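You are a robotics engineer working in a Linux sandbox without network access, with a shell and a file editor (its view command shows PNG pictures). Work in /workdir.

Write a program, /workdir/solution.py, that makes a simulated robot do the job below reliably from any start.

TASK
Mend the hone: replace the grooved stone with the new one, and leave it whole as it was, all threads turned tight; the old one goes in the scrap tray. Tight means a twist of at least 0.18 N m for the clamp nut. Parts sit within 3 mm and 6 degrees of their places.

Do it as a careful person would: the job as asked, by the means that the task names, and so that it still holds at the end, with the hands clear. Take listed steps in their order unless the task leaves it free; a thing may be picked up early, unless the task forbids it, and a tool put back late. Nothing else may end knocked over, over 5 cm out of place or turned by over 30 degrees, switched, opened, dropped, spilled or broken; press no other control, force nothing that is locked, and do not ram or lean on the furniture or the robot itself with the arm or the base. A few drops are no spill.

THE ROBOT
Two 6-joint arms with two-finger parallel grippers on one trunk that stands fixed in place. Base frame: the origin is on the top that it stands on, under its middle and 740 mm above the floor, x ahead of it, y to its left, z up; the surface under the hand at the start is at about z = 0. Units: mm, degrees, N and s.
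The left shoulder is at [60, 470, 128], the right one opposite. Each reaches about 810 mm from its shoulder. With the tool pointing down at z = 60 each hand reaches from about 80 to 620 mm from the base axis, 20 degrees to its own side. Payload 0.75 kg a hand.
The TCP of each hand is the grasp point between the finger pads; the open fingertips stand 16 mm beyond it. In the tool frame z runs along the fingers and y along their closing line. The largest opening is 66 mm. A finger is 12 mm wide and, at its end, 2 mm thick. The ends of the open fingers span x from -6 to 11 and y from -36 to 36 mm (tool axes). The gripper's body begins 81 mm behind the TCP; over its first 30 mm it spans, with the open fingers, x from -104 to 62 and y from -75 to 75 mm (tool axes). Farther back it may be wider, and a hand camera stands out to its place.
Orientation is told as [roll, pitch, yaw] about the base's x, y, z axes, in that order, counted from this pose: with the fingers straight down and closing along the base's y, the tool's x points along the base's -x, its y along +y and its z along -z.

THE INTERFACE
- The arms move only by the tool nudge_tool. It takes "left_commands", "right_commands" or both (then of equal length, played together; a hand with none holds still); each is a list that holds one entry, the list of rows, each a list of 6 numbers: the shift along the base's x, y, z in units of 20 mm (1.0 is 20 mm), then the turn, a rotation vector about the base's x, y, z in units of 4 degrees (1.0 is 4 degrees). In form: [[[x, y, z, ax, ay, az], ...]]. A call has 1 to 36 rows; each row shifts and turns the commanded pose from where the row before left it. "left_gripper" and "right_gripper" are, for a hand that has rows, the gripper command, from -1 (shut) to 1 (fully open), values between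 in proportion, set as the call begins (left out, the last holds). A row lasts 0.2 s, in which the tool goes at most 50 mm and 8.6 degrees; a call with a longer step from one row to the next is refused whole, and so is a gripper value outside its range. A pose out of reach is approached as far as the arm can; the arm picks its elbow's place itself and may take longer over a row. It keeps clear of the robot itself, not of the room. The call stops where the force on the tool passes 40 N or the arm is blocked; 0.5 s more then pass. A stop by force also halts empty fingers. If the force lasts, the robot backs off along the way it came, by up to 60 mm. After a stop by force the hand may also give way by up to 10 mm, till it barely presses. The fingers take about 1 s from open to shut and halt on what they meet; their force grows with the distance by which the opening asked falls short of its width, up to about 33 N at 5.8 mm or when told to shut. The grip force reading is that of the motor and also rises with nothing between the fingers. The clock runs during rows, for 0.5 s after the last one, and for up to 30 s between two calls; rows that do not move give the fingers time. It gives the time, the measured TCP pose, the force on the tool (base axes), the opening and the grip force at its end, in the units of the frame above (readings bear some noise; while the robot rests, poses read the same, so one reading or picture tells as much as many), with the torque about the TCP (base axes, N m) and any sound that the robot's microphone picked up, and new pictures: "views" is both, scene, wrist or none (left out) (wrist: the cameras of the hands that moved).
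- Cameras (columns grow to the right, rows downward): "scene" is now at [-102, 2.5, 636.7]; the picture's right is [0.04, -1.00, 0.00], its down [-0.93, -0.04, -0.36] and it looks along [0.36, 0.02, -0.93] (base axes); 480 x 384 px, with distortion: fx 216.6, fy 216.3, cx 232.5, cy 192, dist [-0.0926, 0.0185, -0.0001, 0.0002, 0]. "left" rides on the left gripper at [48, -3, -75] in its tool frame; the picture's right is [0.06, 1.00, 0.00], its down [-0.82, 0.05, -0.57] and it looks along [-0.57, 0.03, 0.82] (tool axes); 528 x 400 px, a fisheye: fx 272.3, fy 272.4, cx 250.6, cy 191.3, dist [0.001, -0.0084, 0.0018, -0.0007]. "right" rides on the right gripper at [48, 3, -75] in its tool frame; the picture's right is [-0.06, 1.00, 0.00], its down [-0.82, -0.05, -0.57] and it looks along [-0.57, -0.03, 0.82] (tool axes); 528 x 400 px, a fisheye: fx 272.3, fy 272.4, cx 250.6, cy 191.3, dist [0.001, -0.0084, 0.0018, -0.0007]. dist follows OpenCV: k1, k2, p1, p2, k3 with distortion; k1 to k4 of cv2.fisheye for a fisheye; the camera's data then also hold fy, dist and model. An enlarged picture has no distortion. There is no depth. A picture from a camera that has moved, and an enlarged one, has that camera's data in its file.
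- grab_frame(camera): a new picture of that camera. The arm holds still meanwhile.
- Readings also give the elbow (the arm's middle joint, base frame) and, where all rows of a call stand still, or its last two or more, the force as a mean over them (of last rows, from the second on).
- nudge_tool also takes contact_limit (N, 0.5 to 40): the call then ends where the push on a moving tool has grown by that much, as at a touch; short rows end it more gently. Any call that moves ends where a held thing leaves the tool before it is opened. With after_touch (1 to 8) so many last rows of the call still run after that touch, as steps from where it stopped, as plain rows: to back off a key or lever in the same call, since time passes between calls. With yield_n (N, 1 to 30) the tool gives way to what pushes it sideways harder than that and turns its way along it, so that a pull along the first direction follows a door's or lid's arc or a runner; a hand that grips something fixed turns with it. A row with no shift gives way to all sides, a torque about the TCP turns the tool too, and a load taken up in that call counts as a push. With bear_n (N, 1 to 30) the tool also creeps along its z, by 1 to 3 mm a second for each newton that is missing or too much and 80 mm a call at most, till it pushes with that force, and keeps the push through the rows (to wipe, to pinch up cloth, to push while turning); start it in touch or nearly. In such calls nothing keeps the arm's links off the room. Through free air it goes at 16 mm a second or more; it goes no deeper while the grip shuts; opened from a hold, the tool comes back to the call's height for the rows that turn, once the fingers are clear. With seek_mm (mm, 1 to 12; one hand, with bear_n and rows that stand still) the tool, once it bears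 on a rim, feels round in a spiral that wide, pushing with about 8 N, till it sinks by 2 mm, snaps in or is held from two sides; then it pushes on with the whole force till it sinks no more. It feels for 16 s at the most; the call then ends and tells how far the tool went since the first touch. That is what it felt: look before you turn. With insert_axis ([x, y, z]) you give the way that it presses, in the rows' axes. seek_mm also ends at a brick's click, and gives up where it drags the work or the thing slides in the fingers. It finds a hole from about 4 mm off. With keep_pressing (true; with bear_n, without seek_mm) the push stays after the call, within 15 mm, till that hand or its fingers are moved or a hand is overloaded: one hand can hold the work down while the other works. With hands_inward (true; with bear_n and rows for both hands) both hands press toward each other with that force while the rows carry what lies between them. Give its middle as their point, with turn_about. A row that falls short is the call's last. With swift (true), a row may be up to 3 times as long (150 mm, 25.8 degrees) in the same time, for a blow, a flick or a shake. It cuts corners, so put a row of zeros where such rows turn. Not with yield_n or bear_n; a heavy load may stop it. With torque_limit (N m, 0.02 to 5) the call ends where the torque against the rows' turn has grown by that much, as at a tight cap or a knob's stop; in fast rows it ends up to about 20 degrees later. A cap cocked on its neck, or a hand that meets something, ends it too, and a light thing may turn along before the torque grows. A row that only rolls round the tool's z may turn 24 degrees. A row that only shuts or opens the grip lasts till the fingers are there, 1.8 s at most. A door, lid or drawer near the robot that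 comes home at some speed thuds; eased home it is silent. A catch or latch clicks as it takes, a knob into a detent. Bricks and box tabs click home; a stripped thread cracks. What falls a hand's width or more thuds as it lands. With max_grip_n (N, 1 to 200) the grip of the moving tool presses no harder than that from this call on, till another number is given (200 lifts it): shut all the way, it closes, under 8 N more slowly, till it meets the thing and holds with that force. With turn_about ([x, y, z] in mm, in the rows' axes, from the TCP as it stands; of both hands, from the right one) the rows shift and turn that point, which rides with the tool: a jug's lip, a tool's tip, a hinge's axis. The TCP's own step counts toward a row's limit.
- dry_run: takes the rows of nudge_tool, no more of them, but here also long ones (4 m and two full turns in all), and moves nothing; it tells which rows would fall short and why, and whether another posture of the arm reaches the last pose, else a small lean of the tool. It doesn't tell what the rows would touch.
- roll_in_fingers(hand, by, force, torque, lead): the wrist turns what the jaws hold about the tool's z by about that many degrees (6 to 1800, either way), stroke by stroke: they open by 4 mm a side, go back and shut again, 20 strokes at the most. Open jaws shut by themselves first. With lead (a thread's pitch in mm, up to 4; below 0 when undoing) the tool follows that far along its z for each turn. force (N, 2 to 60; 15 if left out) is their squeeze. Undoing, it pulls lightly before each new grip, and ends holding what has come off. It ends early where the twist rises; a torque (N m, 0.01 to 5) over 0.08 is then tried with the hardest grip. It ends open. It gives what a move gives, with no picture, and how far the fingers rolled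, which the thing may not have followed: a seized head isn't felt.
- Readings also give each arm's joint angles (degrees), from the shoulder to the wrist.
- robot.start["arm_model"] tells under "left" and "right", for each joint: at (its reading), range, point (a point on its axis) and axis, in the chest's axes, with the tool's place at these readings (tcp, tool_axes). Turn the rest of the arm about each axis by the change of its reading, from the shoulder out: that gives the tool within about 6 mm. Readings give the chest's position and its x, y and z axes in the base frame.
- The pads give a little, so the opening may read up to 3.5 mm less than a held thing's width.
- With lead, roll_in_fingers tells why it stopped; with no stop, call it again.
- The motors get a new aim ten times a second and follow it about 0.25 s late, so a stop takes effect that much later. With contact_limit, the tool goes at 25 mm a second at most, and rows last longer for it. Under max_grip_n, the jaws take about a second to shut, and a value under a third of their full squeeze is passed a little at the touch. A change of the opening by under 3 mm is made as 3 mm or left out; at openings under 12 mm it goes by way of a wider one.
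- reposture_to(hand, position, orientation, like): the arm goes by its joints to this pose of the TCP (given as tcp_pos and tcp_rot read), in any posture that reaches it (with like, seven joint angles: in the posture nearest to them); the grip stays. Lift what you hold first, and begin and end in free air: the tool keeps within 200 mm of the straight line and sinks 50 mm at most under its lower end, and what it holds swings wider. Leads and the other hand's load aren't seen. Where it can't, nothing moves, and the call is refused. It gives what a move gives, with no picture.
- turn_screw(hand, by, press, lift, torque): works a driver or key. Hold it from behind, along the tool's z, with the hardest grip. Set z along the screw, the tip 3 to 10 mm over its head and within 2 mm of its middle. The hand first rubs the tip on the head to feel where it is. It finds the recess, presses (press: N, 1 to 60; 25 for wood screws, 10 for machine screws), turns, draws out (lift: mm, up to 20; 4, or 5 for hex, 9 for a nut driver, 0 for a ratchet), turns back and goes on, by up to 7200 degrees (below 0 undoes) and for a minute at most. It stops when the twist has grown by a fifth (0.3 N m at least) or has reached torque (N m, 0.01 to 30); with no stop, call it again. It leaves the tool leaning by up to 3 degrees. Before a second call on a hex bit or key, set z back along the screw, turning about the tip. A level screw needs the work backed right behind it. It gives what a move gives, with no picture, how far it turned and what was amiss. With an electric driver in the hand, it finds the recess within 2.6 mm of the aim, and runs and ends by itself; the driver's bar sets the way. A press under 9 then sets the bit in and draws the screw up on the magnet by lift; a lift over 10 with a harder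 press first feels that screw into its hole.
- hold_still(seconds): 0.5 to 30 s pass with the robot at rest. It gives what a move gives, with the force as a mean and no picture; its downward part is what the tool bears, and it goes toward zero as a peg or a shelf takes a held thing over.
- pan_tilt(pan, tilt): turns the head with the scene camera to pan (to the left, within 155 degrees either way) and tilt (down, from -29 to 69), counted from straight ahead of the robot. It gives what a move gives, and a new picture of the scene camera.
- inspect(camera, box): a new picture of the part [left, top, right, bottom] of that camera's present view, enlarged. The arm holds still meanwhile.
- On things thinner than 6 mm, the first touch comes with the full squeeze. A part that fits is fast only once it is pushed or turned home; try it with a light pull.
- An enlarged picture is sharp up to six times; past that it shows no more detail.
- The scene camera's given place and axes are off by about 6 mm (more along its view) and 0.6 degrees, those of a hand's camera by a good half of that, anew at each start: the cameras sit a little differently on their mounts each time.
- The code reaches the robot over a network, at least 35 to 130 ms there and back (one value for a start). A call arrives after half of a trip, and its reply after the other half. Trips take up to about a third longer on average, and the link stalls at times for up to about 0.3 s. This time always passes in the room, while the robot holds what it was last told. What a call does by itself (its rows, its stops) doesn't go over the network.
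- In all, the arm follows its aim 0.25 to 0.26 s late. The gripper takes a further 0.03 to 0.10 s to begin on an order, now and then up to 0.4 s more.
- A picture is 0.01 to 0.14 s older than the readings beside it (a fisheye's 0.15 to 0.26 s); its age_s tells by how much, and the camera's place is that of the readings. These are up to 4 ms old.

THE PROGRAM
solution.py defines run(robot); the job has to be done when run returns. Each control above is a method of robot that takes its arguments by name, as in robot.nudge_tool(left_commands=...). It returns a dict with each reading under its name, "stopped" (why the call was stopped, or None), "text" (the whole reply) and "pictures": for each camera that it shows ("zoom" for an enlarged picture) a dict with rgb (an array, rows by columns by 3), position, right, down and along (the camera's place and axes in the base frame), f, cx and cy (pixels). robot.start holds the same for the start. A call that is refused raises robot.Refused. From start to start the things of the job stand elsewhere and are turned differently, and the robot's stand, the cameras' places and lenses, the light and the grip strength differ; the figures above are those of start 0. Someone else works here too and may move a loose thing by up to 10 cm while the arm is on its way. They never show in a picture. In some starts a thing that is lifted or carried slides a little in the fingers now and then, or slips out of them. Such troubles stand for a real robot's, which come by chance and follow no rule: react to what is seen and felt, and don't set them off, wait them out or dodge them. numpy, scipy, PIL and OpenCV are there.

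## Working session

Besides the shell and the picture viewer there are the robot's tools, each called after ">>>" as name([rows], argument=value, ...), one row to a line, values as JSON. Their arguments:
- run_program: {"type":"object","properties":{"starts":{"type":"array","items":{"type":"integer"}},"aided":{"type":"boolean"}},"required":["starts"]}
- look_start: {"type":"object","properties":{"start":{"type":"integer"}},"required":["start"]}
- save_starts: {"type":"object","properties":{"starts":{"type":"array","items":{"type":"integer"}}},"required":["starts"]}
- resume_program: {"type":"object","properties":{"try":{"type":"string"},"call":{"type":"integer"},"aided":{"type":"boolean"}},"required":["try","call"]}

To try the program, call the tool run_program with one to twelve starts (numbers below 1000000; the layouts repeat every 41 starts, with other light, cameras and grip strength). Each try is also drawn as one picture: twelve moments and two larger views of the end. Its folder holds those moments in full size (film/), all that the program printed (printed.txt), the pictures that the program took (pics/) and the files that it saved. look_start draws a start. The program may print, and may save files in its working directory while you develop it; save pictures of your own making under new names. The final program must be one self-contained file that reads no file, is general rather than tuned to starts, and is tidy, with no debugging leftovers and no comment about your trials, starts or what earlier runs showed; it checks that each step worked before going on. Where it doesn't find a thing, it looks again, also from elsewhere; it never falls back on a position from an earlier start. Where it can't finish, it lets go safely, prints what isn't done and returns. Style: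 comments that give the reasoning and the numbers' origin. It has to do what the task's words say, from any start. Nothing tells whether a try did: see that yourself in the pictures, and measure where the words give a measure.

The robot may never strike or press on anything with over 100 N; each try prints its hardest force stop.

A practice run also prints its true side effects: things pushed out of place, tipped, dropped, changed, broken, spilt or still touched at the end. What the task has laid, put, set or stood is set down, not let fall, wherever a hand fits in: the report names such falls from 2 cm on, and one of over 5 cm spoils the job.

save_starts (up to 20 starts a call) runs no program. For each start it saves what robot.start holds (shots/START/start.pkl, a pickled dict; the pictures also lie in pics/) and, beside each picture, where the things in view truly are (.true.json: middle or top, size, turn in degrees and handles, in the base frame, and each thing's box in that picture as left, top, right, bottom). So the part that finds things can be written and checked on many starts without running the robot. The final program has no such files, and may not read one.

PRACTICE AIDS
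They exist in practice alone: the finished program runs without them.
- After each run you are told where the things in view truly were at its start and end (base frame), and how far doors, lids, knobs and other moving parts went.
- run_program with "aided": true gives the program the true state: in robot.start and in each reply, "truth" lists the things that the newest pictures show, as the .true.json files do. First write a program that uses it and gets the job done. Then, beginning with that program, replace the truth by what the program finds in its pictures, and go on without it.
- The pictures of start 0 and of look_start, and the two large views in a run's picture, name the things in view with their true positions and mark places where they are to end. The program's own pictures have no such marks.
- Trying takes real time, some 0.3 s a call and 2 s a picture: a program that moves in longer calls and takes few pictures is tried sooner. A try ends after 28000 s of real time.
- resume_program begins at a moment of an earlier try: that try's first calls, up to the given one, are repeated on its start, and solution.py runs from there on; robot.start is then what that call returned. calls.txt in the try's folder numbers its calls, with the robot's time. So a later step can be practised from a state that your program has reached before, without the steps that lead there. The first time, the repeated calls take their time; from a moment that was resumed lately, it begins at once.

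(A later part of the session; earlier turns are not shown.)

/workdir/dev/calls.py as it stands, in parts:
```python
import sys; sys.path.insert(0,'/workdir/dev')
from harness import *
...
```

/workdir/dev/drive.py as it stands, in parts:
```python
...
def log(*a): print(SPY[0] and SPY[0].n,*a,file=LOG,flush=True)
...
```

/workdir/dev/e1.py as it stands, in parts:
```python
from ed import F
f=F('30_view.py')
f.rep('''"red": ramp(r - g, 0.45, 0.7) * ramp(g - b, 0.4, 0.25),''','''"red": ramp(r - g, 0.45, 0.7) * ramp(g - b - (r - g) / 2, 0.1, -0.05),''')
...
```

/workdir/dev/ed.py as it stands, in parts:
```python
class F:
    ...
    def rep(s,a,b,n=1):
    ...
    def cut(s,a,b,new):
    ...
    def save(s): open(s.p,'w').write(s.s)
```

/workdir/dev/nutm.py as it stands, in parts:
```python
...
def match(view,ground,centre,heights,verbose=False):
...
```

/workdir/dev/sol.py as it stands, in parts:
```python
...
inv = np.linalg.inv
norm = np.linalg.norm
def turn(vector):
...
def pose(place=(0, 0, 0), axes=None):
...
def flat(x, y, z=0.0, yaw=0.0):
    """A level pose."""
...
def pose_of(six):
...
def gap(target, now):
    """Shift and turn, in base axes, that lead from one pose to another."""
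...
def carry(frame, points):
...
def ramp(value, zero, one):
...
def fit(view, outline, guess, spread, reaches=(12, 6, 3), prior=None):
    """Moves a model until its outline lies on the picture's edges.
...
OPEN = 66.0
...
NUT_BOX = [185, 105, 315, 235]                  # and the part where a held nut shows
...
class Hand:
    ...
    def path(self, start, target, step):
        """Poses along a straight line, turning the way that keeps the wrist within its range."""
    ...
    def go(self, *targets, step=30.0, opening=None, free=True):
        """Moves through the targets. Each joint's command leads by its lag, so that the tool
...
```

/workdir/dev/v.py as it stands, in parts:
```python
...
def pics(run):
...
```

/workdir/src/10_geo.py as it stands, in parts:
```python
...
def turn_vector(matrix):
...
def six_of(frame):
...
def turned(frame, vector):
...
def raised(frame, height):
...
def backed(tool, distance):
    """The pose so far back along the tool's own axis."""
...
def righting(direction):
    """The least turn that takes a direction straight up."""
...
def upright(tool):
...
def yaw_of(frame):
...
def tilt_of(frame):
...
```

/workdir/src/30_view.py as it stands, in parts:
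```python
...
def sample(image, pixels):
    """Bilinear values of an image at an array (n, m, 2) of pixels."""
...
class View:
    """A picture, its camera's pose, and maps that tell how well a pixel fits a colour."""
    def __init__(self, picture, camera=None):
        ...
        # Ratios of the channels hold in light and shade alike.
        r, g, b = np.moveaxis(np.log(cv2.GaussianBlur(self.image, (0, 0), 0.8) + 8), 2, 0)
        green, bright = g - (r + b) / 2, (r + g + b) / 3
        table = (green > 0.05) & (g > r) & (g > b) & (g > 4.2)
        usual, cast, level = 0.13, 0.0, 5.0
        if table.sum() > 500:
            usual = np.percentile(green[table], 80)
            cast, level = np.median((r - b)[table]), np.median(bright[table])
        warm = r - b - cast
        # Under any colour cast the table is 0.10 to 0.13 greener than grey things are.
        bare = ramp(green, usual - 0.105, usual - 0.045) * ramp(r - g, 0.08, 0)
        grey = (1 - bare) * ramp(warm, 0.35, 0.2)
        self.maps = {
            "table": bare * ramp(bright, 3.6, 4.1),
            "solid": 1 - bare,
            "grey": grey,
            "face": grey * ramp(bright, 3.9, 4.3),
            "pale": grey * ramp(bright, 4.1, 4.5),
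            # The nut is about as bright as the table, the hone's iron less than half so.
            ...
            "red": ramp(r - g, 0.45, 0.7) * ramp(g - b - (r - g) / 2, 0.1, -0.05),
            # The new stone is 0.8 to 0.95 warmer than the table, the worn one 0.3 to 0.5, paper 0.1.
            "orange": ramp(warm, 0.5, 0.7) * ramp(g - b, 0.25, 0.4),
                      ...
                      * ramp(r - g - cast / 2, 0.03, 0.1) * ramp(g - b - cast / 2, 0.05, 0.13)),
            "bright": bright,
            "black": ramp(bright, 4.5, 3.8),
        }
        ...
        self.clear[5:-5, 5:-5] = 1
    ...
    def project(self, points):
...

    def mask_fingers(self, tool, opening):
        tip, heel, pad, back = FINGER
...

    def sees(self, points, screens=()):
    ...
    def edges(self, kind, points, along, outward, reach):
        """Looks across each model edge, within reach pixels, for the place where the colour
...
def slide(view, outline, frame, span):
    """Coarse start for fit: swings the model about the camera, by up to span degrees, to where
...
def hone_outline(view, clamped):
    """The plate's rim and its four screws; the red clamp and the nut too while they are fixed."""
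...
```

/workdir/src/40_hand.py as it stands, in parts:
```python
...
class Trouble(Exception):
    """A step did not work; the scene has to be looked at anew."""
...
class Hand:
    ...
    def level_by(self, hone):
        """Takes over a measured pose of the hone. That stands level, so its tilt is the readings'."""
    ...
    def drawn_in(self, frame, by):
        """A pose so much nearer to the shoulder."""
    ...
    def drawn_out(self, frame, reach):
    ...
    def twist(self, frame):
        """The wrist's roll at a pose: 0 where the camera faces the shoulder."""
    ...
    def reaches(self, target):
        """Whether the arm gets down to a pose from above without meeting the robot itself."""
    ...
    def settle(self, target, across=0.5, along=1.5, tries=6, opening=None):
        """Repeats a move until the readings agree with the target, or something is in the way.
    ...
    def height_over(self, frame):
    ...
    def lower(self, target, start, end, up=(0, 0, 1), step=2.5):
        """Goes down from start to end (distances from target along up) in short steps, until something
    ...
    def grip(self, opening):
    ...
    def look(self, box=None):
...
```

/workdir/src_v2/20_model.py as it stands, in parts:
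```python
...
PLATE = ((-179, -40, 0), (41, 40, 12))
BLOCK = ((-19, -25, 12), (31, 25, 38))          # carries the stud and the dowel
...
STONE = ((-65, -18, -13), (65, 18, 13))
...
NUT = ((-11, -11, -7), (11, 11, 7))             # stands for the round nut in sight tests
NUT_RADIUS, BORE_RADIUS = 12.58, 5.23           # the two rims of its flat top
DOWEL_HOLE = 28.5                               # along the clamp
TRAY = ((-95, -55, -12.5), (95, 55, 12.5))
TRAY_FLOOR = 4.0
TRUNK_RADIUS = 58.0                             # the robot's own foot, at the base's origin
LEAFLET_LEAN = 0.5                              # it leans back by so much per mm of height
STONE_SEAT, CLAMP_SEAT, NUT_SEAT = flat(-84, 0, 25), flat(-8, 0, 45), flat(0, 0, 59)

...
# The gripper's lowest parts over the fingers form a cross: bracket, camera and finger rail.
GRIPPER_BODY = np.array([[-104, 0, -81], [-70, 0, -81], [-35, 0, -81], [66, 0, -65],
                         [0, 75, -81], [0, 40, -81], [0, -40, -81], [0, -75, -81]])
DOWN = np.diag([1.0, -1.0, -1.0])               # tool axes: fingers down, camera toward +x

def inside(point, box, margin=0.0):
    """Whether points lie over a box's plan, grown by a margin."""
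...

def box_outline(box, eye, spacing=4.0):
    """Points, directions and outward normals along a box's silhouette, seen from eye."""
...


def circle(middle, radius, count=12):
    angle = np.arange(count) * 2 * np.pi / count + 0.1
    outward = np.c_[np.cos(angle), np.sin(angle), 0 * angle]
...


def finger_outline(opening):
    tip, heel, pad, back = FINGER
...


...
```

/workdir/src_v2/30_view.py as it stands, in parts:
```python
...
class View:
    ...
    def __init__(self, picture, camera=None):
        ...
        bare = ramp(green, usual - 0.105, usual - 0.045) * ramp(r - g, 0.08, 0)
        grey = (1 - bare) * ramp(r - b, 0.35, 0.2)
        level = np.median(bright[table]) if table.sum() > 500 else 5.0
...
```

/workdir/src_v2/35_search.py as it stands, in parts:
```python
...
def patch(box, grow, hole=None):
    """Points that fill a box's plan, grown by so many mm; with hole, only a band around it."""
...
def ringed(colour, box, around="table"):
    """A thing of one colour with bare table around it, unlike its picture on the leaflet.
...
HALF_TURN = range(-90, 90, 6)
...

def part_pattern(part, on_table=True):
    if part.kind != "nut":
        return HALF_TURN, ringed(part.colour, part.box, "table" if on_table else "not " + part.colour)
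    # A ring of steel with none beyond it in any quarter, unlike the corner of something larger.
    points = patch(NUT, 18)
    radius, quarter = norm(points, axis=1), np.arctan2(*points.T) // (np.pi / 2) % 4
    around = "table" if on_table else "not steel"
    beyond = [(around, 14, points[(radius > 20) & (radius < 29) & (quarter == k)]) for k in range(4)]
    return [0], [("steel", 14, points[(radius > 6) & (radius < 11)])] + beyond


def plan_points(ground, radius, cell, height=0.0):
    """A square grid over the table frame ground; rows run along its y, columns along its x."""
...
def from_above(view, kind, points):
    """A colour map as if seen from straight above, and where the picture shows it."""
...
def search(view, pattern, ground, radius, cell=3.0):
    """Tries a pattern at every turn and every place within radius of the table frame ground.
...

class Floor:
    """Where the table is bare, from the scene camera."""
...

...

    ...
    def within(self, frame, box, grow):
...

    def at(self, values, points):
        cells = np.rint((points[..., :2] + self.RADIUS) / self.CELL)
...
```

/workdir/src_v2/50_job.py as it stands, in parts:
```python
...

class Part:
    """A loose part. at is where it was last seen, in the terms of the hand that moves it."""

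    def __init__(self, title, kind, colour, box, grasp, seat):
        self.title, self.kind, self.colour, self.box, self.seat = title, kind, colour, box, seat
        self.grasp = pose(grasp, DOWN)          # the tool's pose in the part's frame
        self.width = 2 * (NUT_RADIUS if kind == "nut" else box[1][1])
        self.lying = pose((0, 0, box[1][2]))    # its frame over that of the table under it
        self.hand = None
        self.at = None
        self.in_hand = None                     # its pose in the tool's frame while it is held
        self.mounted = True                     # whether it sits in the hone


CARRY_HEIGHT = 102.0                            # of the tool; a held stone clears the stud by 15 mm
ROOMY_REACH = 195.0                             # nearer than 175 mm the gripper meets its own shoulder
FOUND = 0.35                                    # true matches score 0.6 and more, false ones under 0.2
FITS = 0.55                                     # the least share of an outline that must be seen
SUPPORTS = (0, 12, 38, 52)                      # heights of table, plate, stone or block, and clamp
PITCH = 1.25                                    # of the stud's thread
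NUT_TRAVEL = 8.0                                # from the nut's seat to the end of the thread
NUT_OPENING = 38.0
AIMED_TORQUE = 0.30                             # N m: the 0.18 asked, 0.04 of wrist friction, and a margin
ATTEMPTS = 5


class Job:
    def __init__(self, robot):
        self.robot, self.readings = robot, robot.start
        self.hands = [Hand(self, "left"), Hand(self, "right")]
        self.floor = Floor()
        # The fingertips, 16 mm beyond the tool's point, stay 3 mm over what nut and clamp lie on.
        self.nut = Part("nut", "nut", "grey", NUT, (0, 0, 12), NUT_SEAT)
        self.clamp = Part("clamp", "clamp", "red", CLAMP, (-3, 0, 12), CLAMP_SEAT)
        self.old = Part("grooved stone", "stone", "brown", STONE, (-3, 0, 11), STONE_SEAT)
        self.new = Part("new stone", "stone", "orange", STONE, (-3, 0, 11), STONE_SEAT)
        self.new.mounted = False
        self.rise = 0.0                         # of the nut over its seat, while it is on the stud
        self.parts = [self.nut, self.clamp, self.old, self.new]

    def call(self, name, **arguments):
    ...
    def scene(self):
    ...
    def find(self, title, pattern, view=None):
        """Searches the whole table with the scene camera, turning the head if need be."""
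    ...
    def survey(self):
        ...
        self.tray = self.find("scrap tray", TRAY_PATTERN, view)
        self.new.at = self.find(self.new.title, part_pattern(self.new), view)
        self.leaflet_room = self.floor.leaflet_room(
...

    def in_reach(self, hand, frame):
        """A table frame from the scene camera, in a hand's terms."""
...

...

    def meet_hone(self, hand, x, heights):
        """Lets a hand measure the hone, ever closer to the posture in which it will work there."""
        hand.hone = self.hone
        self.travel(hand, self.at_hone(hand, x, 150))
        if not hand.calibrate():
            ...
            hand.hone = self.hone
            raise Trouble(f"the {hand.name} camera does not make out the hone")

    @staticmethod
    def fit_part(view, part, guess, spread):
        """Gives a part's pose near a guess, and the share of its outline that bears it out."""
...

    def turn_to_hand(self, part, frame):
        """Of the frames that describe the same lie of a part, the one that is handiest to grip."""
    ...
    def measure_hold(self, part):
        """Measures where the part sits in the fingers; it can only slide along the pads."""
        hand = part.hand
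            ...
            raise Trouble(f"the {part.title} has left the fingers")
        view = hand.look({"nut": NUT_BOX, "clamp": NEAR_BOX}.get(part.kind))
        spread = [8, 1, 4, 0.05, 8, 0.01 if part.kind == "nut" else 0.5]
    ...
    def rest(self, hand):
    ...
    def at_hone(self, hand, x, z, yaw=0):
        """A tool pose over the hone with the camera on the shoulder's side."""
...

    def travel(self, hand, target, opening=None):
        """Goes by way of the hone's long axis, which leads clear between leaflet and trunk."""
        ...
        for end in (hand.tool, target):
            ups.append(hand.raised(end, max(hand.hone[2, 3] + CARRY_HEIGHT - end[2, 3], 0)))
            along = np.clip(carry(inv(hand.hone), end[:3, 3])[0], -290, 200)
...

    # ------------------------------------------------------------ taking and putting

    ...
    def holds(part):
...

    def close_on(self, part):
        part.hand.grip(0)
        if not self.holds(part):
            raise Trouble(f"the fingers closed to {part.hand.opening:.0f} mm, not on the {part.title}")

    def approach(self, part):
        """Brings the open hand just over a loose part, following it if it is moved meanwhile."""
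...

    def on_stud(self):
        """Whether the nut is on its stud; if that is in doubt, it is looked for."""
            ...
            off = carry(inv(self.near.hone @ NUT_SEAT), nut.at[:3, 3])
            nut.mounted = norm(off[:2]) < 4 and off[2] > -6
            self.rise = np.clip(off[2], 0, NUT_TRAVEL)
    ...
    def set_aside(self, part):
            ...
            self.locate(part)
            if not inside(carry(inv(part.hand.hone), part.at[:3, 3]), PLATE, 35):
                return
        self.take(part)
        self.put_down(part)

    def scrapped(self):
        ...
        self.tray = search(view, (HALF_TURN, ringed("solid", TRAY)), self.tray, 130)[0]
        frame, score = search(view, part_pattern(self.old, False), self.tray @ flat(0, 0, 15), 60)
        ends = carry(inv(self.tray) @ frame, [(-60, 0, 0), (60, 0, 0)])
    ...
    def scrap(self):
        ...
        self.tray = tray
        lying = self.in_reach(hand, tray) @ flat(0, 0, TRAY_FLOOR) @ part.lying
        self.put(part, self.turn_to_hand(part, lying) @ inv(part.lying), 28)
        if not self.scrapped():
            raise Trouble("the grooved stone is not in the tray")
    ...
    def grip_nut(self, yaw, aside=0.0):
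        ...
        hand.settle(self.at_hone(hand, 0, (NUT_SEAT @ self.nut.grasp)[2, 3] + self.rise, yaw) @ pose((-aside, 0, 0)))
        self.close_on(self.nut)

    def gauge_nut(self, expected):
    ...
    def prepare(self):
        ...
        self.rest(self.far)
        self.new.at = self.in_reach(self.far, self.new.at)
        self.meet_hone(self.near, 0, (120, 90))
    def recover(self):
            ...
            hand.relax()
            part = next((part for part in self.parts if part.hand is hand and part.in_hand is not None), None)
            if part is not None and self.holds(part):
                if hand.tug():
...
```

```bash
cd /workdir/dev && cat > /tmp/e2.py <<'EOF'
import sys; sys.path.insert(0,'/workdir/dev')
from ed import F
f=F('30_view.py')
f.rep('''        warm = r - b - cast
''','''        r, b = r - cast / 2, b + cast / 2       # white balance: the table is as red as it is blue
''')
f.rep('ramp(warm, 0.35, 0.2)','ramp(r - b, 0.35, 0.2)')
f.cut('''            # The new stone is 0.8''','''            "bright": bright''','''            # r - b is 0.8 to 0.95 on the new stone, 0.3 to 0.5 on the worn one and 0.1 on paper.
            "orange": ramp(r - b, 0.5, 0.7) * ramp(g - b, 0.25, 0.4),
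            "brown": (ramp(r - b, 0.16, 0.28) * ramp(r - b, 0.75, 0.6)
                      * ramp(r - g, 0.03, 0.1) * ramp(g - b, 0.05, 0.13)),
''')
f.rep('''    def mask_fingers(''','''    def cast(self, points, height):
        """Where the rays through points meet the level plane at a height."""
        return self.eye[:2] + (points[..., :2] - self.eye[:2]) * (height - self.eye[2]) / (points[..., 2:] - self.eye[2])

    def box_around(self, point, radius):
        """The part of the picture that shows what lies within radius of a point."""
        pixels = self.project(circle(point, radius)[0])
        return np.clip([pixels.min(0), pixels.max(0)], 0, self.image.shape[1::-1]).astype(int).ravel().tolist()

    def mask_fingers(''')
f.save()

f=F('20_model.py')
f.rep('''NUT_RADIUS, BORE_RADIUS = 12.58, 5.23           # the two rims of its flat top
''','''NUT_RADIUS, BORE_RADIUS = 12.58, 5.23           # the two rims of its flat top
NUT_BODY = ((-3, 7, 13), (-7, -3, 9))           # knurled disc and collar: from z, to z, radius
NUT_RIMS = ((7, NUT_RADIUS), (7, BORE_RADIUS), (-3, 12.7), (-7, 8.7), (-7, BORE_RADIUS))
STUD = ((-5, -5, 38), (5, 5, 62))
''')
f.rep('''TRAY_FLOOR = 4.0
''','''TRAY_FLOOR = 4.0
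TRAY_WALLS = [((x0, y0, 0), (x1, y1, 25)) for x0, y0, x1, y1 in (
    (-95, -55, -89, 55), (89, -55, 95, 55), (-95, -55, 95, -49), (-95, 49, 95, 55))]
''')
f.rep('''def box_outline(''','''def box_points(box, lengthwise=2):
    """A box's corners, and with lengthwise over 2 more points on its long edges."""
    low, high = box
    return np.array([(x, y, z) for x in np.linspace(low[0], high[0], lengthwise)
                     for y in (low[1], high[1]) for z in (low[2], high[2])])


def box_distance(points, box):
    """How far points lie outside a box; below 0 within it."""
    beyond = np.maximum(np.array(box[0]) - points, points - np.array(box[1]))
    return norm(np.maximum(beyond, 0), axis=-1) + np.minimum(beyond.max(-1), 0)


def box_outline(''')
f.rep('''def finger_outline(''','''def nut_edges(eye):
    """Points 0.8 mm apart, and their directions, on those edges of the nut that eye sees."""
    parts = [circle((0, 0, z), radius, int(8 * radius))[:2] for z, radius in NUT_RIMS]
    across = np.cross((0, 0, 1), eye) / norm(eye[:2])
    for low, high, radius in NUT_BODY:
        heights = np.arange(low + 0.8, high - 0.5, 0.8)[:, None] * [0, 0, 1]
        parts += [(heights + side * radius * across, 0 * heights + [0, 0, 1]) for side in (-1, 1)]
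    points, along = (np.vstack(part) for part in zip(*parts))
    ray = eye - points
    nearest = -(points * ray)[:, :2].sum(1) / (ray[:, :2] ** 2).sum(1)
    seen = np.ones(len(points), bool)
    for low, high, radius in NUT_BODY:
        enter, leave = np.clip(np.sort(([[low + 0.1], [high - 0.1]] - points[:, 2]) / ray[:, 2], axis=0), 0, 1)
        closest = points + np.clip(nearest, enter, leave)[:, None] * ray
        seen &= (enter == leave) | (norm(closest[:, :2], axis=1) > radius - 0.6)
    return points[seen], along[seen]


def finger_points(opening):
    """Points on the lowest 35 mm of both fingers, which thicken by 0.45 mm per mm."""
    return np.array([(x, side * (opening / 2 + y), 16 - up) for up in (0, 12, 24, 35) for side in (-1, 1)
                     for x in (-1 - 0.37 * up, 9 + 0.2 * up) for y in (0, 2 + 0.45 * up)])


def finger_outline(''')
f.save()

f=F('35_search.py')
f.rep('''def part_pattern(part, on_table=True):
    if part.kind != "nut":
        return HALF_TURN, ringed(part.colour, part.box, "table" if on_table else "not " + part.colour)
    # A ring of steel with none beyond it in any quarter, unlike the corner of something larger.
    points = patch(NUT, 18)
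    radius, quarter = norm(points, axis=1), np.arctan2(*points.T) // (np.pi / 2) % 4
    around = "table" if on_table else "not steel"
    beyond = [(around, 14, points[(radius > 20) & (radius < 29) & (quarter == k)]) for k in range(4)]
    return [0], [("steel", 14, points[(radius > 6) & (radius < 11)])] + beyond


''','')
f.rep('''class Floor:''','''def match_block(view, part, ground, radius):
    """Poses of a stone or the clamp, lying in any way on the table or the hone, whose silhouettes
    fit a patch of its colour; the best first. Gives them with their misfit in mm."""
    cell, level = 1.5, ground[2, 3] + 20
    points = plan_points(ground, radius, cell, 20)
    colour = (from_above(view, part.colour, points)[0] > 0.5).astype(np.uint8)
    count, labels, stats, _ = cv2.connectedComponentsWithStats(cv2.morphologyEx(colour, cv2.MORPH_CLOSE, np.ones((5, 5))))
    angles = [(yaw, pitch, roll) for yaw in range(0, 180, 6) for pitch in range(-80, 91, 10) for roll in range(0, 180, 30)]
    axes = Rotation.from_euler("ZYX", angles, degrees=True).as_matrix()
    corners = box_points(part.box) @ axes.transpose(0, 2, 1)
    # Convex shapes are compared by how far they extend in each of these directions.
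    ways = circle((0, 0, 0), 1, 36)[0][:, :2]
    matches = []
    for label in range(1, count):
        if not 0.4 < stats[label, cv2.CC_STAT_AREA] * cell ** 2 / (4 * part.box[1][0] * part.box[1][1]) < 4:
            continue
        blob = points[labels == label]
        extent = (blob[:, :2] @ ways.T).max(0)
        for support in SUPPORTS:
            heights = ground[2, 3] + support - corners[..., 2].min(1, keepdims=True)
            middles = np.c_[view.cast(blob.mean(0), heights), heights]
            excess = extent - (view.cast(corners + middles[:, None], level) @ ways.T).max(1)
            shift = excess @ ways * 2 / len(ways)
            misfit = (excess - shift @ ways.T).std(1) + np.abs(excess.mean(1)) / 2
            matches += [(misfit[k], pose(middles[k] + np.r_[shift[k], 0], axes[k])) for k in misfit.argsort()[:5]]
    return sorted(matches, key=lambda match: match[0])


def match_nut(view, ground, radius, supports):
    """The nut's pose, lying in any way within radius of the table frame ground, and a score up to 1.
    Steel mirrors its surroundings, so only the run of its edges counts."""
    cell, half, level = 0.5, 50, ground[2, 3] + 10
    ground = flat(*ground[:3, 3])
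    pixels = view.project(plan_points(ground, radius + half * cell, cell, 10))
    corner = ground[:2, 3] - radius - half * cell
    blur = max(0.3 * norm(np.diff(pixels[len(pixels) // 2], axis=0), axis=1).mean() / cell, 0.5)
    plan = sample(cv2.GaussianBlur(np.log(view.image + 8), (0, 0), blur), pixels)
    dy, dx = np.gradient(plan, axis=(0, 1))
    # An edge's direction is kept as a doubled angle, so that its sign drops out; faint ones count less.
    grain = np.dstack([(dy * dy - dx * dx).sum(2), -2 * (dx * dy).sum(2)])
    grain *= (sample(view.clear, pixels) / ((dx * dx + dy * dy).sum(2) + FAINT ** 2))[..., None]

    def strokes(frame):
        points, along = nut_edges(carry(inv(frame), view.eye))
        at = view.cast(carry(frame, points), level)
        x, y = (view.cast(carry(frame, points + along), level) - at).T
        length = np.hypot(x, y) + 1e-9
        return (at - corner) / cell, np.c_[x * x - y * y, 2 * x * y] / length[:, None] / length.sum()

    def score(frame):
        cells, weights = strokes(frame)
        return (sample(grain, cells[None])[0] * weights).sum()

    matches, soft = [], cv2.GaussianBlur(grain, (0, 0), 0.8)
    for tilt in np.arange(0, 181, 15):
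        for yaw in np.arange(0, 360, 15 / max(np.sin(np.radians(tilt)), 1 / 24)):
            axes = turn((0, 0, yaw)) @ turn((0, tilt, 0))
            for support in supports:
                height = ground[2, 3] + support - (NUT_POINTS @ axes[2]).min()
                cells, weights = strokes(pose((*view.cast(ground[:3, 3] + [0, 0, 10], height), height), axes))
                column, row = np.clip(np.rint(cells - radius / cell), 0, 2 * half).astype(int).T
                kernel = np.zeros((2 * half + 1, 2 * half + 1, 2), np.float32)
                np.add.at(kernel, (row, column), weights)
                _, value, _, where = cv2.minMaxLoc(cv2.matchTemplate(soft, kernel, cv2.TM_CCORR))
                middle = np.r_[corner + (np.array(where) + half) * cell, level]
                matches.append((value, pose((*view.cast(middle, height), height), axes), tilt))
    results = []
    for _, frame, tilt in sorted(matches, key=lambda match: -match[0])[:10]:
        moves = [pose_of(np.r_[way * move, 0, 0, 0]) for way in (-1, 1)
                 for move in (np.array([0.4, 0, 0]), np.array([0, 0.4, 0]), (frame[:3, 3] - view.eye) / 100)]
        for _ in range(4):
            frame = max([frame] + [move @ frame for move in moves], key=score)
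        # Unless something props it up, it lies on a face or on its rim.
        results.append((frame, score(frame) - 0.04 * (tilt % 90 > 0)))
    return max(results, key=lambda result: result[1])


NUT_POINTS = np.vstack([circle((0, 0, z), radius)[0] for *ends, radius in NUT_BODY for z in ends])
SUPPORTS = (0, 12, 38, 52)                      # heights of table, plate, stone or block, and clamp
FAINT = 0.025


class Floor:''')
f.save()
EOF
python3 /tmp/e2.py; sh ../build.sh; cat > t12.py <<'EOF'
from sol import *
import v,time,harness
P=v.pics('041_start117')
for i,cam,p,r,t in P:
    if p['f']<400: continue
    view=View(p);nut=[x for x in t if 'nut' in x['name']]
    mid=np.array(view.image.shape[1::-1])/2
    d=view.camera[:3,:3]@[(mid[0]-p['cx'])/p['f'],(mid[1]-p['cy'])/p['f'],1]
    c=view.cast(view.eye+d,10)
    t0=time.time();f,s=match_nut(view,flat(*c,0),25,[0]);print(i,p['rgb'].shape,round(p['f']),f[:3,3].round(1),f[:3,2].round(2),'%.2f'%s,'%.1fs'%(time.time()-t0),nut and (nut[0]['centre'],nut[0]['yaw'],nut[0].get('tilt')))
EOF
python3 t12.py
```

```text
4 (528, 528, 3) 1416 [  28.4 -153.6   16.5] [0.97 0.26 0.  ] 0.55 0.8s ([39.0, -149.0, 13.0], 107.0, 90)
7 (528, 528, 3) 1410 [  31.2 -149.1   16.4] [-0.97 -0.26  0.  ] 0.57 0.7s ([39.0, -149.0, 13.0], 107.0, 90)
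10 (528, 528, 3) 1403 [  30.8 -149.1   12.9] [-0.97 -0.26  0.  ] 0.64 0.7s ([39.0, -149.0, 13.0], 107.0, 90)
13 (528, 528, 3) 1423 [  31.3 -147.7   18.2] [-0.97 -0.26  0.  ] 0.55 0.7s ([39.0, -149.0, 13.0], 107.0, 90)
16 (528, 528, 3) 1409 [  33.2 -147.    16.4] [-0.97 -0.26  0.  ] 0.57 0.7s ([39.0, -149.0, 13.0], 107.0, 90)
19 (528, 528, 3) 909 [  34.3 -150.1   16.5] [-0.97 -0.26  0.  ] 0.58 0.7s ([39.0, -149.0, 13.0], 107.0, 90)
22 (528, 528, 3) 925 [  34.  -149.8   12.9] [-0.97 -0.26  0.  ] 0.58 0.7s ([39.0, -149.0, 13.0], 107.0, 90)
25 (528, 528, 3) 919 [  35.3 -150.8   16.5] [-0.97 -0.26  0.  ] 0.66 0.7s ([39.0, -149.0, 13.0], 107.0, 90)
28 (528, 528, 3) 918 [  35.5 -148.5   16.5] [-0.97 -0.26  0.  ] 0.54 0.7s ([39.0, -149.0, 13.0], 107.0, 90)
```

```bash
cd /workdir/dev && cat > /tmp/e3.py <<'EOF'
import sys,re; sys.path.insert(0,'/workdir/dev')
from ed import F
f=F('50_job.py')
f.s=f.s.replace('hand.raised(','raised(')
f.cut('class Part:','class Job:','''class Part:
    """A loose part. at is where it was last seen, in the terms of the hand that moves it."""

    def __init__(self, title, kind, colour, box, grasp, seat):
        self.title, self.kind, self.colour, self.box, self.seat = title, kind, colour, box, seat
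        self.grasp = pose(grasp, DOWN)          # the tool's pose in the part's frame, held square
        self.lying = pose((0, 0, box[1][2]))    # its frame over that of the table under it
        self.points = NUT_POINTS if kind == "nut" else box_points(box, 5)
        # Its width between the pads, gripped along its y or its z.
        self.widths = {1: 2 * (NUT_RADIUS if kind == "nut" else box[1][1]), 2: 2 * box[1][2]}
        self.width = self.widths[1]
        # The turns that leave it as it was.
        turns = {"nut": [(0, 0, yaw) for yaw in range(0, 360, 5)], "stone": [(0, 0, 0), *180 * np.eye(3)],
                 "clamp": [(0, 0, 0), (180, 0, 0)]}[kind]
        self.alike = np.array([pose(axes=turn(vector)) for vector in turns])
        self.hand = None
        self.at = None
        self.in_hand = None                     # its pose in the tool's frame while it is held
        self.mounted = True                     # whether it sits in the hone
        self.missed = []                        # grasps that did not get hold of it

    def nearest(self, frame, axes):
        """Of the frames that describe the same lie, the one whose axes come nearest to given ones."""
        frames = frame @ self.alike
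        return frames[(frames[:, :3, :3] * axes).sum((1, 2)).argmax()]

    def bottom(self, frame):
        return carry(frame, self.points)[:, 2].min()

    def held_square(self):
        off = six_of(self.grasp @ self.in_hand)
        return abs(off[0]) < (4 if self.kind == "nut" else 9) and abs(off[2]) < 4.5 and norm(off[3:]) < 9


CARRY_HEIGHT = 102.0                            # of the tool; a held stone clears the stud by 15 mm
ROOMY_REACH = 195.0                             # nearer than 175 mm the gripper meets its own shoulder
FOUND = 0.35                                    # true matches score 0.6 and more, false ones under 0.2
FITS = 0.55                                     # the least share of an outline that must be seen
NUT_SEEN = 0.5                                  # the least score of the nut's edges
PITCH = 1.25                                    # of the stud's thread
NUT_TRAVEL = 8.0                                # from the nut's seat to the end of the thread
NUT_OPENING = 38.0
AIMED_TORQUE = 0.30                             # N m: the 0.18 asked, 0.04 of wrist friction, and a margin
ATTEMPTS = 8


''')
f.rep('''self.find(self.new.title, part_pattern(self.new), view)''','''self.find(self.new.title, (HALF_TURN, ringed("orange", STONE)), view)''')
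f.cut('''    def in_reach(self''','''    def meet_hone(''','''    def for_hand(self, hand, frame):
        """A frame from the scene camera, in a hand's terms."""
        return pose(hand.hone[:3, 3] - self.hone[:3, 3]) @ frame

    def in_scene(self, hand, frame):
        return pose(self.hone[:3, 3] - hand.hone[:3, 3]) @ frame

    def fit_hone(self, hand, view, clamped=False, coarse=False):
        outline = hone_outline(view, clamped)
        guess = slide(view, outline, hand.hone, 6) if coarse else hand.hone
        tilt = 6 if clamped else 0.05           # the plate alone is too flat to tell its tilt
        frame, share = fit(view, outline, guess, [20, 20, 20, tilt, tilt, 6], (14, 8, 4, 3), hand.hone)
        if share > 0.6:
            hand.level_by(frame)
        return share > 0.6

''')
f.rep('''            hand.hone = self.hone
            raise Trouble(f"the {hand.name} camera does not make out the hone")''','''            raise Trouble(f"the {hand.name} camera does not make out the hone")''')
f.rep('''        hand.hone = self.hone
        self.travel(hand, self.at_hone(hand, x, 150))''','''        hand.hone, hand.slant = self.hone, np.zeros(3)
        self.travel(hand, self.at_hone(hand, x, 150))''')
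f.cut('''    def turn_to_hand(''','''    @staticmethod
    def leeway(''','''    def off_leaflet(self, hand, frame):
        return self.floor.at(self.leaflet_room, self.in_scene(hand, frame)[:3, 3]) > 0

    def spot_block(self, part, view, ground):
        """A stone's or the clamp's pose in a hand's picture: flat on the bare table, or as it has fallen."""
        found, score = search(view, (HALF_TURN, ringed(part.colour, part.box)), ground, 130, 2.5)
        if score > FOUND:
            # From afar the table tells a part's height and tilt better than its outline does.
            frame, share = self.fit_part(view, part, found @ part.lying, self.leeway(part, 0.05, 0.05))
            if share > 0.8:
                return frame
        guesses = [frame for _, frame in match_block(view, part, ground, 200) if self.off_leaflet(part.hand, frame)]
        fits = [self.fit_part(view, part, guess, self.leeway(part, 12, 8)) for guess in guesses[:8]]
        return max([(None, FITS)] + fits, key=lambda result: result[1])[0]

    def nut_near(self, view, ground, radius):
        """Enlarges a place in the near hand's picture; gives the nut's pose there, and its score."""
        hand, middle = self.near, ground[:3, 3] + [0, 0, 10]
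        on_hone = inside(carry(inv(hand.hone), middle), PLATE, radius)
        view = hand.look(view.box_around(middle, radius + 25))
        frame, score = match_nut(view, ground, radius, SUPPORTS if on_hone else SUPPORTS[:1])
        log("    nut", (frame[:3, 3] - [0, 0, ground[2, 3]]).round(1), frame[:3, 2].round(2), round(score, 2))
        return frame, score

    def spot_nut(self, view, ground):
        """The nut's pose in a hand's picture, which is gone through patch by patch from a place outward."""
        best = (None, NUT_SEEN)
        patches = sorted(((x, y) for x in range(-120, 121, 60) for y in range(-120, 121, 60)), key=norm)
        for place in (ground @ flat(x, y) for x, y in patches):
            table, seen = from_above(view, "table", plan_points(place, 40, 2.0, 10))
            if seen.mean() > 0.5 and (seen - table > 0.6).sum() > 20 and self.off_leaflet(self.near, place):
                best = max(best, self.nut_near(view, place, 32), key=lambda result: result[1])
                if best[1] > NUT_SEEN + 0.1:
                    break
        return best[0]

    def look_for(self, part, place):
        """Looks down on a place with the part's hand; tells whether the part lies about there."""
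        hand = part.hand
        for _ in range(2):
            ground = hand.ground(place[:2, 3], yaw_of(place))
            # The camera looks inward, so the hand stands off to get a whole stone into the picture.
            over = self.handiest(hand, [ground @ flat(0, 0, 0, yaw) @ pose((25, 0, 115), DOWN)
                                        for yaw in range(0, 360, 15 if part is self.nut else 180)])
            over[:2, 3] *= max(1, (TRUNK_RADIUS + 45) / norm(over[:2, 3]))
            self.travel(hand, hand.drawn_out(over, ROOMY_REACH), OPEN)
            view = hand.look()
            place = self.spot_nut(view, ground) if part is self.nut else self.spot_block(part, view, ground)
            if place is None:
                return False
            if norm(gap(place, ground)[:2]) < 25:
                break
        if part is self.clamp:
            ends = carry(place, [[(DOWEL_HOLE, 0, 0), (-DOWEL_HOLE, 0, 0)]]) + 5 * np.sign(place[2, 2]) * place[:3, 2]
            holed, plain = sample(view.image[..., 0], view.project(ends))[0]
            place = place @ flat(0, 0, 0, 180 * (holed > plain))
        part.at = place
        log("    found", part.title, six_of(inv(hand.hone) @ place).round(1))
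        return True

    def glimpses(self, part):
        """Places on the table where the scene camera sees what may be the part."""
        self.rest(part.hand)
        view = self.scene()
        if part is self.nut:
            frames = self.floor.specks()
        else:
            frames = [frame for misfit, frame in match_block(view, part, flat(150, 0), 450) if misfit < 5]
        places = []
        for frame in (self.for_hand(part.hand, frame) for frame in frames):
            if (self.off_leaflet(part.hand, frame) and part.hand.reach(frame) < 640
                    and all(norm(gap(frame, place)[:2]) > 70 for place in places)):
                places.append(frame)
        return sorted(places, key=lambda place: norm(gap(place, part.at)[:2]))[:4]

    def locate(self, part):
        """Finds a loose part: about where it was last seen, elsewhere on the table, on the hone or in the tray."""
        hand = part.hand
        if self.look_for(part, part.at):
            return
        for place in self.glimpses(part) + [hand.hone, hand.hone @ STONE_SEAT, self.for_hand(hand, self.tray)]:
            if self.look_for(part, place):
                return
        raise Trouble(f"the {part.title} is not to be found")

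''')
f.cut('''    def travel(self''','''    # ------------------------------------------------------------ taking''','''    def held_by(self, hand):
        return next((part for part in self.parts if part.hand is hand and part.in_hand is not None), None)

    def travel(self, hand, target, opening=None):
        """Goes upright by way of the hone's long axis, which leads clear between leaflet and trunk."""
        ends, part = (hand.tool, target), self.held_by(hand)
        height = hand.hone[2, 3] + CARRY_HEIGHT
        if part is not None:
            # What hangs lower than a stone held square, 24 mm, is carried so much higher.
            height += max([0] + [tool[2, 3] - part.bottom(tool @ part.in_hand) - 24
                                 for tool in (*ends, upright(target))])
        legs = []
        for end in ends:
            up = raised(end, max(height - end[2, 3], 0))
            legs.append([up, upright(up)])
            if norm(gap(*ends)[:2]) > 130:
                along = np.clip(carry(inv(hand.hone), end[:3, 3])[0], -290, 200)
                legs[-1].append(pose((*carry(hand.hone, (along, 0, 0))[:2], up[2, 3]), upright(up)[:3, :3]))
        hand.go(*legs[0], *legs[1][::-1], target, opening=opening)

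    def headroom(self, hand, tool):
        """Whether at a pose the gripper's body is clear of table, leaflet and trunk, and the wrist in range."""
        tool = self.in_scene(hand, tool)
        body = carry(tool, GRIPPER_BODY)
        body[:, 0] -= LEAFLET_LEAN * body[:, 2]
        return (abs(hand.twist(tool)) < 166 and body[:, 2].min() > 9
                and np.abs(carry(tool, [(-80, 0, -81), (0, 0, -160)])[:, :2]).max(1).min() > TRUNK_RADIUS
                and self.floor.at(self.leaflet_room, body).min() > 15)

    def awkwardness(self, hand, tool):
        """How far, in degrees, the wrist is rolled from the way it works at the hone."""
        return abs(hand.twist(tool) - hand.twist(self.at_hone(hand, 0, 0)))

    def handiest(self, hand, tools):
        return min(tools, key=lambda tool: self.awkwardness(hand, tool) + 200 * (not self.headroom(hand, tool)))

    def things_beside(self, part):
        """Frames and boxes of whatever else stands on the table, in the terms of the part's hand."""
        hand = part.hand
        things = [(hand.hone, box) for box in (PLATE, BLOCK, STUD)]
        things += [(self.for_hand(hand, self.tray), wall) for wall in TRAY_WALLS]
        for other in self.parts:
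            if other is not part and other.in_hand is None:
                at = other.hand.hone @ other.seat if other.mounted else other.at
                things.append((self.for_hand(hand, self.in_scene(other.hand, at)), other.box))
        return things

    @staticmethod
    def setting(part):
        """The tool's pose, at the origin of a table at height 0, that sets the held part down as
        nearly upright as the gripper can lean with its body over the table."""
        right = righting(DOWN @ part.in_hand[:3, 2])
        for lean in np.linspace(min(norm(right), 48), 0, 25):
            tool = turned(pose(axes=DOWN), right * lean / (norm(right) + 1e-9))
            tips = carry(tool, finger_points(part.width))[:, 2].min()
            tool = raised(tool, -min(part.bottom(tool @ part.in_hand), tips))
            if carry(tool, GRIPPER_BODY)[:, 2].min() > 10:
                break
        return tool

    def free_spot(self, part):
        """A pose for the held part on bare table: near the hone, well within reach and off tall things."""
        hand, floor = part.hand, self.floor
        self.scene()
        bare = floor.bare & ~floor.within(self.tray, TRAY, 5)   # its steel walls mirror the table
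        for frame, box in self.things_beside(part):
            bare &= ~floor.within(self.in_scene(hand, frame), box, 3)
        room = floor.room(bare)
        places = floor.points[::3, ::3].reshape(-1, 3)
        reach, way = norm(places[:, :2] - hand.shoulder, axis=1), norm(places - self.hone[:3, 3], axis=1)
        merit = 0.4 * np.minimum(floor.at(self.leaflet_room, places), 130) + 0.2 * np.minimum(reach, 280) - 0.1 * way
        allowed = (reach > 220) & (reach < 520) & (way < 320) & (norm(places, axis=1) > 150) & (places[:, 0] > 10)
        places, merit, options = places[allowed], merit[allowed], []
        for yaw in range(0, 360, 15):
            tool = flat(0, 0, 0, yaw) @ self.setting(part)
            needed = np.vstack([carry(tool @ part.in_hand, part.points), carry(tool, finger_points(part.width + 14))]
                               + [point for point in carry(tool, GRIPPER_BODY) if point[2] < 70])
            clear = np.min([floor.at(room, places + point) for point in needed], axis=0)
            for place, value in zip(places[clear > 12], (merit + 2 * np.minimum(clear, 35))[clear > 12]):
                there = self.for_hand(hand, pose(place) @ tool)
                options.append((value - 0.15 * self.awkwardness(hand, there), there))
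        refused = []
        for _, tool in sorted(options, key=lambda option: -option[0]):
            lie = tool @ part.in_hand
            # It has to be gripped again there, the clamp with its holes toward the camera.
            again = flat(*lie[:3, 3], yaw_of(lie if part is self.clamp else tool)) @ part.grasp
            if (self.headroom(hand, tool) and self.headroom(hand, again)
                    and all(norm(gap(tool, other) * [1, 1, 1, 3, 3, 3]) > 100 for other in refused)):
                if hand.reaches(tool):
                    log("    spot", self.in_scene(hand, tool)[:3, 3].round(), "lean", round(tilt_of(tool @ pose(axes=DOWN))), "twist", round(hand.twist(tool)), len(refused))
                    return lie
                refused.append(tool)
        raise Trouble("the table has no free place")

''')
f.cut('''    def approach(self''','''    def on_stud(''','''    def grasps(self, part):
        """Ways to grip a loose part as it lies, the best first: tool pose and the part's axis between
        the pads. Costs are reckoned in degrees by which the part would sit askew in the fingers."""
        hand, things = part.hand, self.things_beside(part)
        across = min(part.at[:3, 1], part.at[:3, 2], key=lambda axis: abs(axis[2]))
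        first = np.degrees(np.arctan2(across[1], across[0]))
        leans = [(0, 0, 0)] + [lean * way for lean in (12, 24, 36) for way in circle((0, 0, 0), 1, 8, 0)[0]]
        shifts = [0] if part is self.nut else np.array([0, -0.35, 0.35, -0.7, 0.7]) * part.box[1][0]
        options = []
        for yaw, lean in ((yaw, lean) for yaw in range(0, 360, 15) for lean in leans):
            axes = turn((0, 0, first + yaw)) @ turn(lean) @ DOWN
            lie = part.nearest(part.at, axes @ DOWN)
            fits = np.abs(axes[:, 1] @ lie[:3, :3])
            axis = 1 if fits[1] > fits[2] else 2
            skew = np.degrees(np.arccos(min(fits[axis], 1)))
            if skew > 31:
                continue
            askew = norm(turn_vector(lie[:3, :3].T @ axes @ DOWN))
            # Leaning, the pads' very tips have to meet the part's middle.
            offset = pose((-4, 0, -12)) if norm(lean) else pose(DOWN @ part.grasp[:3, 3])
            fingers = finger_points(part.widths[axis] + 12)
            for shift in shifts:
                tool = pose(carry(part.at, (shift, 0, 0)), axes) @ offset
                tool = raised(tool, max(part.bottom(part.at) + 2.5 - carry(tool, fingers)[:, 2].min(), 0))
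                if not self.headroom(hand, tool):
                    continue
                points = carry(tool, np.vstack([fingers, GRIPPER_BODY]))
                crowding = sum(ramp(box_distance(carry(inv(frame), points), box), 3, -5).sum() for frame, box in things)
                cost = (askew + skew + 0.2 * norm(lean) + 1.5 * abs(shift) + 25 * crowding
                        + 0.1 * self.awkwardness(hand, tool)
                        + 8 * max(ROOMY_REACH - 15 - hand.reach(backed(tool, 120)), 0)
                        + 60 * sum(ramp(norm(gap(tool, missed)), 30, 0) for missed in part.missed))
                options.append((cost, tool, axis))
        return [option[1:] for option in sorted(options, key=lambda option: option[0])]

    def look_again(self, part):
        """Measures a loose part from just over it; gives how it has to be moved in the mind, or None."""
        hand = part.hand
        view = hand.look()
        if part is not self.nut:
            frame, share = self.fit_part(view, part, part.at, self.leeway(part, 6, 2))
            return frame @ inv(part.at) if share > FITS else None
        frame, score = self.nut_near(view, hand.ground(part.at[:2, 3]), 12)
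        if score < NUT_SEEN or frame[:3, 2] @ part.at[:3, 2] < 0.85:
            return None
        return pose(gap(frame, part.at)[:3])

    def approach(self, part):
        """Brings the open hand just over a loose part, following it if it is moved meanwhile.
        Gives the grasp."""
        hand = part.hand
        for _ in range(4):
            self.locate(part)
            grasp, axis = next((option for option in self.grasps(part)[:40]
                                if hand.reaches(hand.drawn_in(option[0], 6))), (None, 0))
            if grasp is None:
                raise Trouble(f"the {part.title} lies out of the hand's reach")
            log("    grasp", six_of(inv(part.at) @ grasp @ pose(axes=DOWN)).round(), "lean", round(tilt_of(grasp @ pose(axes=DOWN))), "axis", axis)
            # The fingertips stay 10 mm over the rim of the tray, which may be close by.
            self.travel(hand, backed(grasp, 50))
            hand.settle(backed(grasp, 32), across=1.5, along=3)
            change = self.look_again(part)
            if change is not None:
                log("    near", six_of(inv(part.at) @ change @ part.at).round(1))
                part.at, grasp = change @ part.at, change @ grasp
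                hand.settle(backed(grasp, 30), across=0.8, along=3, opening=part.widths[axis] + 12)
                return grasp
        raise Trouble(f"the hand does not get over the {part.title}")

    def pick(self, part):
        """Grips a part, on the hone or wherever it lies, and lifts it."""
        hand = part.hand
        if part.mounted:
            self.travel(hand, self.at_hone(hand, (part.seat @ part.grasp)[0, 3], CARRY_HEIGHT), OPEN)
            self.fit_hone(hand, hand.look())
            part.at = hand.hone @ part.seat
            grasp = part.at @ part.grasp
            hand.settle(backed(grasp, 25), across=1.0, along=3, opening=part.width + 14)
            short = norm(hand.settle(grasp, across=0.6, along=2))
        else:
            grasp = self.approach(part)
            short = hand.lower(grasp, 30, 0, up=-grasp[:3, 2], step=4)
        part.missed.append(grasp)
        if short > 6:
            raise Trouble(f"the fingers do not get down beside the {part.title}")
        hand.grip(0)
        axis = min(part.widths, key=lambda axis: abs(part.widths[axis] - 1 - hand.opening))
        part.width = part.widths[axis]
        if not self.holds(part):
            raise Trouble(f"the fingers closed to {hand.opening:.0f} mm, not on the {part.title}")
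        # The closing pads centre the part and lay its faces flat; its offset and pitch along them stay.
        in_hand = part.nearest(inv(hand.tool) @ part.at, DOWN)
        normal = in_hand[:3, axis] * np.sign(in_hand[1, axis])
        squaring = Rotation.align_vectors([(0, 1, 0)], [normal])[0].as_matrix()
        part.in_hand = pose(in_hand[:3, 3] * [1, 0, 1], squaring @ in_hand[:3, :3])
        part.mounted, part.missed = False, []
        hand.go(raised(hand.tool, max(CARRY_HEIGHT - hand.height_over(hand.hone), 30)), step=6)

    def take(self, part):
        """Ends with a part held square. One that can only be gripped askew is set down in the open,
        turned toward upright as far as the gripper can lean, and gripped anew."""
        for _ in range(5):
            if part.in_hand is None:
                self.pick(part)
            if self.measure_hold(part) and part.held_square():
                return
            self.put_down(part)
        raise Trouble(f"the {part.title} does not come to sit square in the fingers")

    def let_go(self, part):
        hand = part.hand
        part.at, part.in_hand = hand.tool @ part.in_hand, None
        hand.grip(part.width + 14)
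        hand.go(backed(hand.tool, 35), step=10)

    def put(self, part, lie, clearance, doubt):
        """Sets a part down by feel, from a clearance over the pose lie; it has to come to rest within
        doubt of that height."""
        hand = part.hand
        self.travel(hand, raised(lie @ inv(part.in_hand), clearance + 25))
        self.measure_hold(part)
        target = lie @ inv(part.in_hand)
        hand.settle(raised(target, clearance), across=2.0, along=2.0)
        height = hand.lower(target, clearance, -doubt - 7)
        log("    put at", round(height, 1))
        if not self.holds(part):
            raise Trouble(f"the {part.title} has left the fingers")
        if abs(height) > doubt:
            raise Trouble(f"the {part.title} finds no flat place to lie")
        self.let_go(part)

    def put_down(self, part):
        # The table's height is known to about 8 mm, that of a part held askew less well.
        doubt = 11 if part.held_square() else 22
        self.put(part, self.free_spot(part), doubt + 1, doubt)

''')
f.rep('''nut.mounted = norm(off[:2]) < 4 and off[2] > -6''','''nut.mounted = norm(off[:2]) < 4 and off[2] > -6 and tilt_of(nut.at) < 10''')
f.rep('''            if not inside(carry(inv(part.hand.hone), part.at[:3, 3]), PLATE, 35):
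                return
        self.take(part)
        self.put_down(part)
''','''            place = self.in_scene(part.hand, part.at)[:3, 3]
            if not (inside(carry(inv(self.hone), place), PLATE, 45) or inside(carry(inv(self.tray), place), TRAY, 15)):
                return
        if part.in_hand is None:
            self.pick(part)
        self.measure_hold(part)
        self.put_down(part)
''')
f.rep('''search(view, part_pattern(self.old, False), self.tray''','''search(view, (HALF_TURN, ringed("brown", STONE, "not brown")), self.tray''')
f.rep('''        lying = self.in_reach(hand, tray) @ flat(0, 0, TRAY_FLOOR) @ part.lying
        self.put(part, self.turn_to_hand(part, lying) @ inv(part.lying), 28)
''','''        lie = self.for_hand(hand, tray) @ flat(0, 0, TRAY_FLOOR) @ part.lying
        tool = self.handiest(hand, [lie @ flat(0, 0, 0, yaw) @ part.grasp for yaw in (0, 180)])
        self.put(part, tool @ inv(part.grasp), 28, 11)
''')
f.rep('''self.new.at = self.in_reach(self.far, self.new.at)''','''self.new.at = self.for_hand(self.far, self.new.at @ self.new.lying)''')
f.rep('''            part = next((part for part in self.parts if part.hand is hand and part.in_hand is not None), None)
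''','''            part = self.held_by(hand)
''')
f.rep('''            hand.go(raised(hand.tool, max(CARRY_HEIGHT - hand.height_over(hand.hone), 0)), step=10)

    def steps''','''            hand.go(backed(hand.tool, max(CARRY_HEIGHT - hand.height_over(hand.hone), 0)), step=10)

    def steps''')
f.rep('''        view = hand.look({"nut": NUT_BOX''','''        if abs(part.in_hand[1, 1]) < 0.9 or part is self.nut and not part.held_square():
            return False
        view = hand.look({"nut": NUT_BOX''')
f.rep('''        """Measures where the part sits in the fingers; it can only slide along the pads."""''',
'''        """Measures where the part sits in the fingers; it can only slide along the pads. Tells whether
        that worked, as it does not for a block on its side or a nut that hides its top."""''')
f.rep('''    def close_on(self, part):
        part.hand.grip(0)
        if not self.holds(part):
            raise Trouble(f"the fingers closed to {part.hand.opening:.0f} mm, not on the {part.title}")

''','')
f.rep('''        self.close_on(self.nut)
''','''        hand.grip(0)
        self.nut.width = self.nut.widths[1]
        if not self.holds(self.nut):
            raise Trouble(f"the fingers closed to {hand.opening:.0f} mm, not on the nut")
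''')
f.save()
f=F('20_model.py')
f.rep('''def circle(middle, radius, count=12):
    angle = np.arange(count) * 2 * np.pi / count + 0.1''','''def circle(middle, radius, count=12, first=0.1):
    angle = np.arange(count) * 2 * np.pi / count + first''')
f.rep('''GRIPPER_BODY = np.array([[-104, 0, -81], [-70, 0, -81], [-35, 0, -81], [66, 0, -65],
                         [0, 75, -81], [0, 40, -81], [0, -40, -81], [0, -75, -81]])''',
'''GRIPPER_BODY = np.array([[-104, 0, -81], [-70, 0, -81], [-35, 0, -81], [66, 0, -65],
                         [0, 75, -81], [0, 40, -81], [0, -40, -81], [0, -75, -81]]
                        + [[x, y, -200] for x in (-35, 35) for y in (-35, 35)])   # and the wrist''')
f.save()
f=F('35_search.py')
f.rep('''    def at(self, values''','''    def specks(self):
        """Places of small things that lie by themselves on the table."""
        _, _, stats, middles = cv2.connectedComponentsWithStats((~self.bare).astype(np.uint8))
        return [flat(*(middle * self.CELL - self.RADIUS)) for middle, (*_, area) in zip(middles, stats) if 5 < area < 60]

    def at(self, values''')
f.save()
EOF
python3 /tmp/e3.py; sh ../build.sh; python3 -c "import sol"; grep -n "above(\|in_reach\|turn_to_hand\|part_pattern\|self.raised" ../src/*.py; cat drive.py | head -20
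```

```text
../src/35_search.py:33:def from_above(view, kind, points):
../src/35_search.py:47:    layers = [from_above(view, kind, plan_points(ground, radius + half * cell, cell, height))
../src/35_search.py:71:    colour = (from_above(view, part.colour, points)[0] > 0.5).astype(np.uint8)
../src/35_search.py:158:        table, seen = from_above(view, "table", self.points)
../src/35_search.py:159:        hidden = cv2.dilate(from_above(view, "black", self.points)[0], np.ones((5, 5))) > 0.3
../src/50_job.py:177:            table, seen = from_above(view, "table", plan_points(place, 40, 2.0, 10))
import sys,pickle,time; sys.path.insert(0,'/workdir/dev')
from sol import *
from harness import *
import sol
_fit=sol.fit
LOG=open('log.txt','w') if 'runs' not in __import__('os').listdir('.') else sys.stdout
SPY=[None]
def log(*a): print(SPY[0] and SPY[0].n,*a,file=LOG,flush=True)
def fit_logged(view,outline,guess,spread,*a,**k):
    r=_fit(view,outline,guess,spread,*a,**k);log('    fit %.2f'%r[1],six_of(inv(guess)@r[0]).round(1));return r
sol.fit=fit_logged
_search=sol.search
def search_logged(view,name,ground,*a,**k):
    r=_search(view,name,ground,*a,**k);log('    search',name[1][0][0],name[1][1][0],'%.2f'%r[1],r[0][:2,3].round(),round(yaw_of(r[0])));return r
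sol.search=search_logged
def begin(robot,run=None,n=None):
    robot=Spy(robot);SPY[0]=robot
    if run is None: return robot,Job(robot)
    job=pickle.load(open(f'/workdir/runs/{run}/state_{n}.pkl','rb'));job.robot=robot;robot.n=n
    for h in job.hands: h.robot=robot
```

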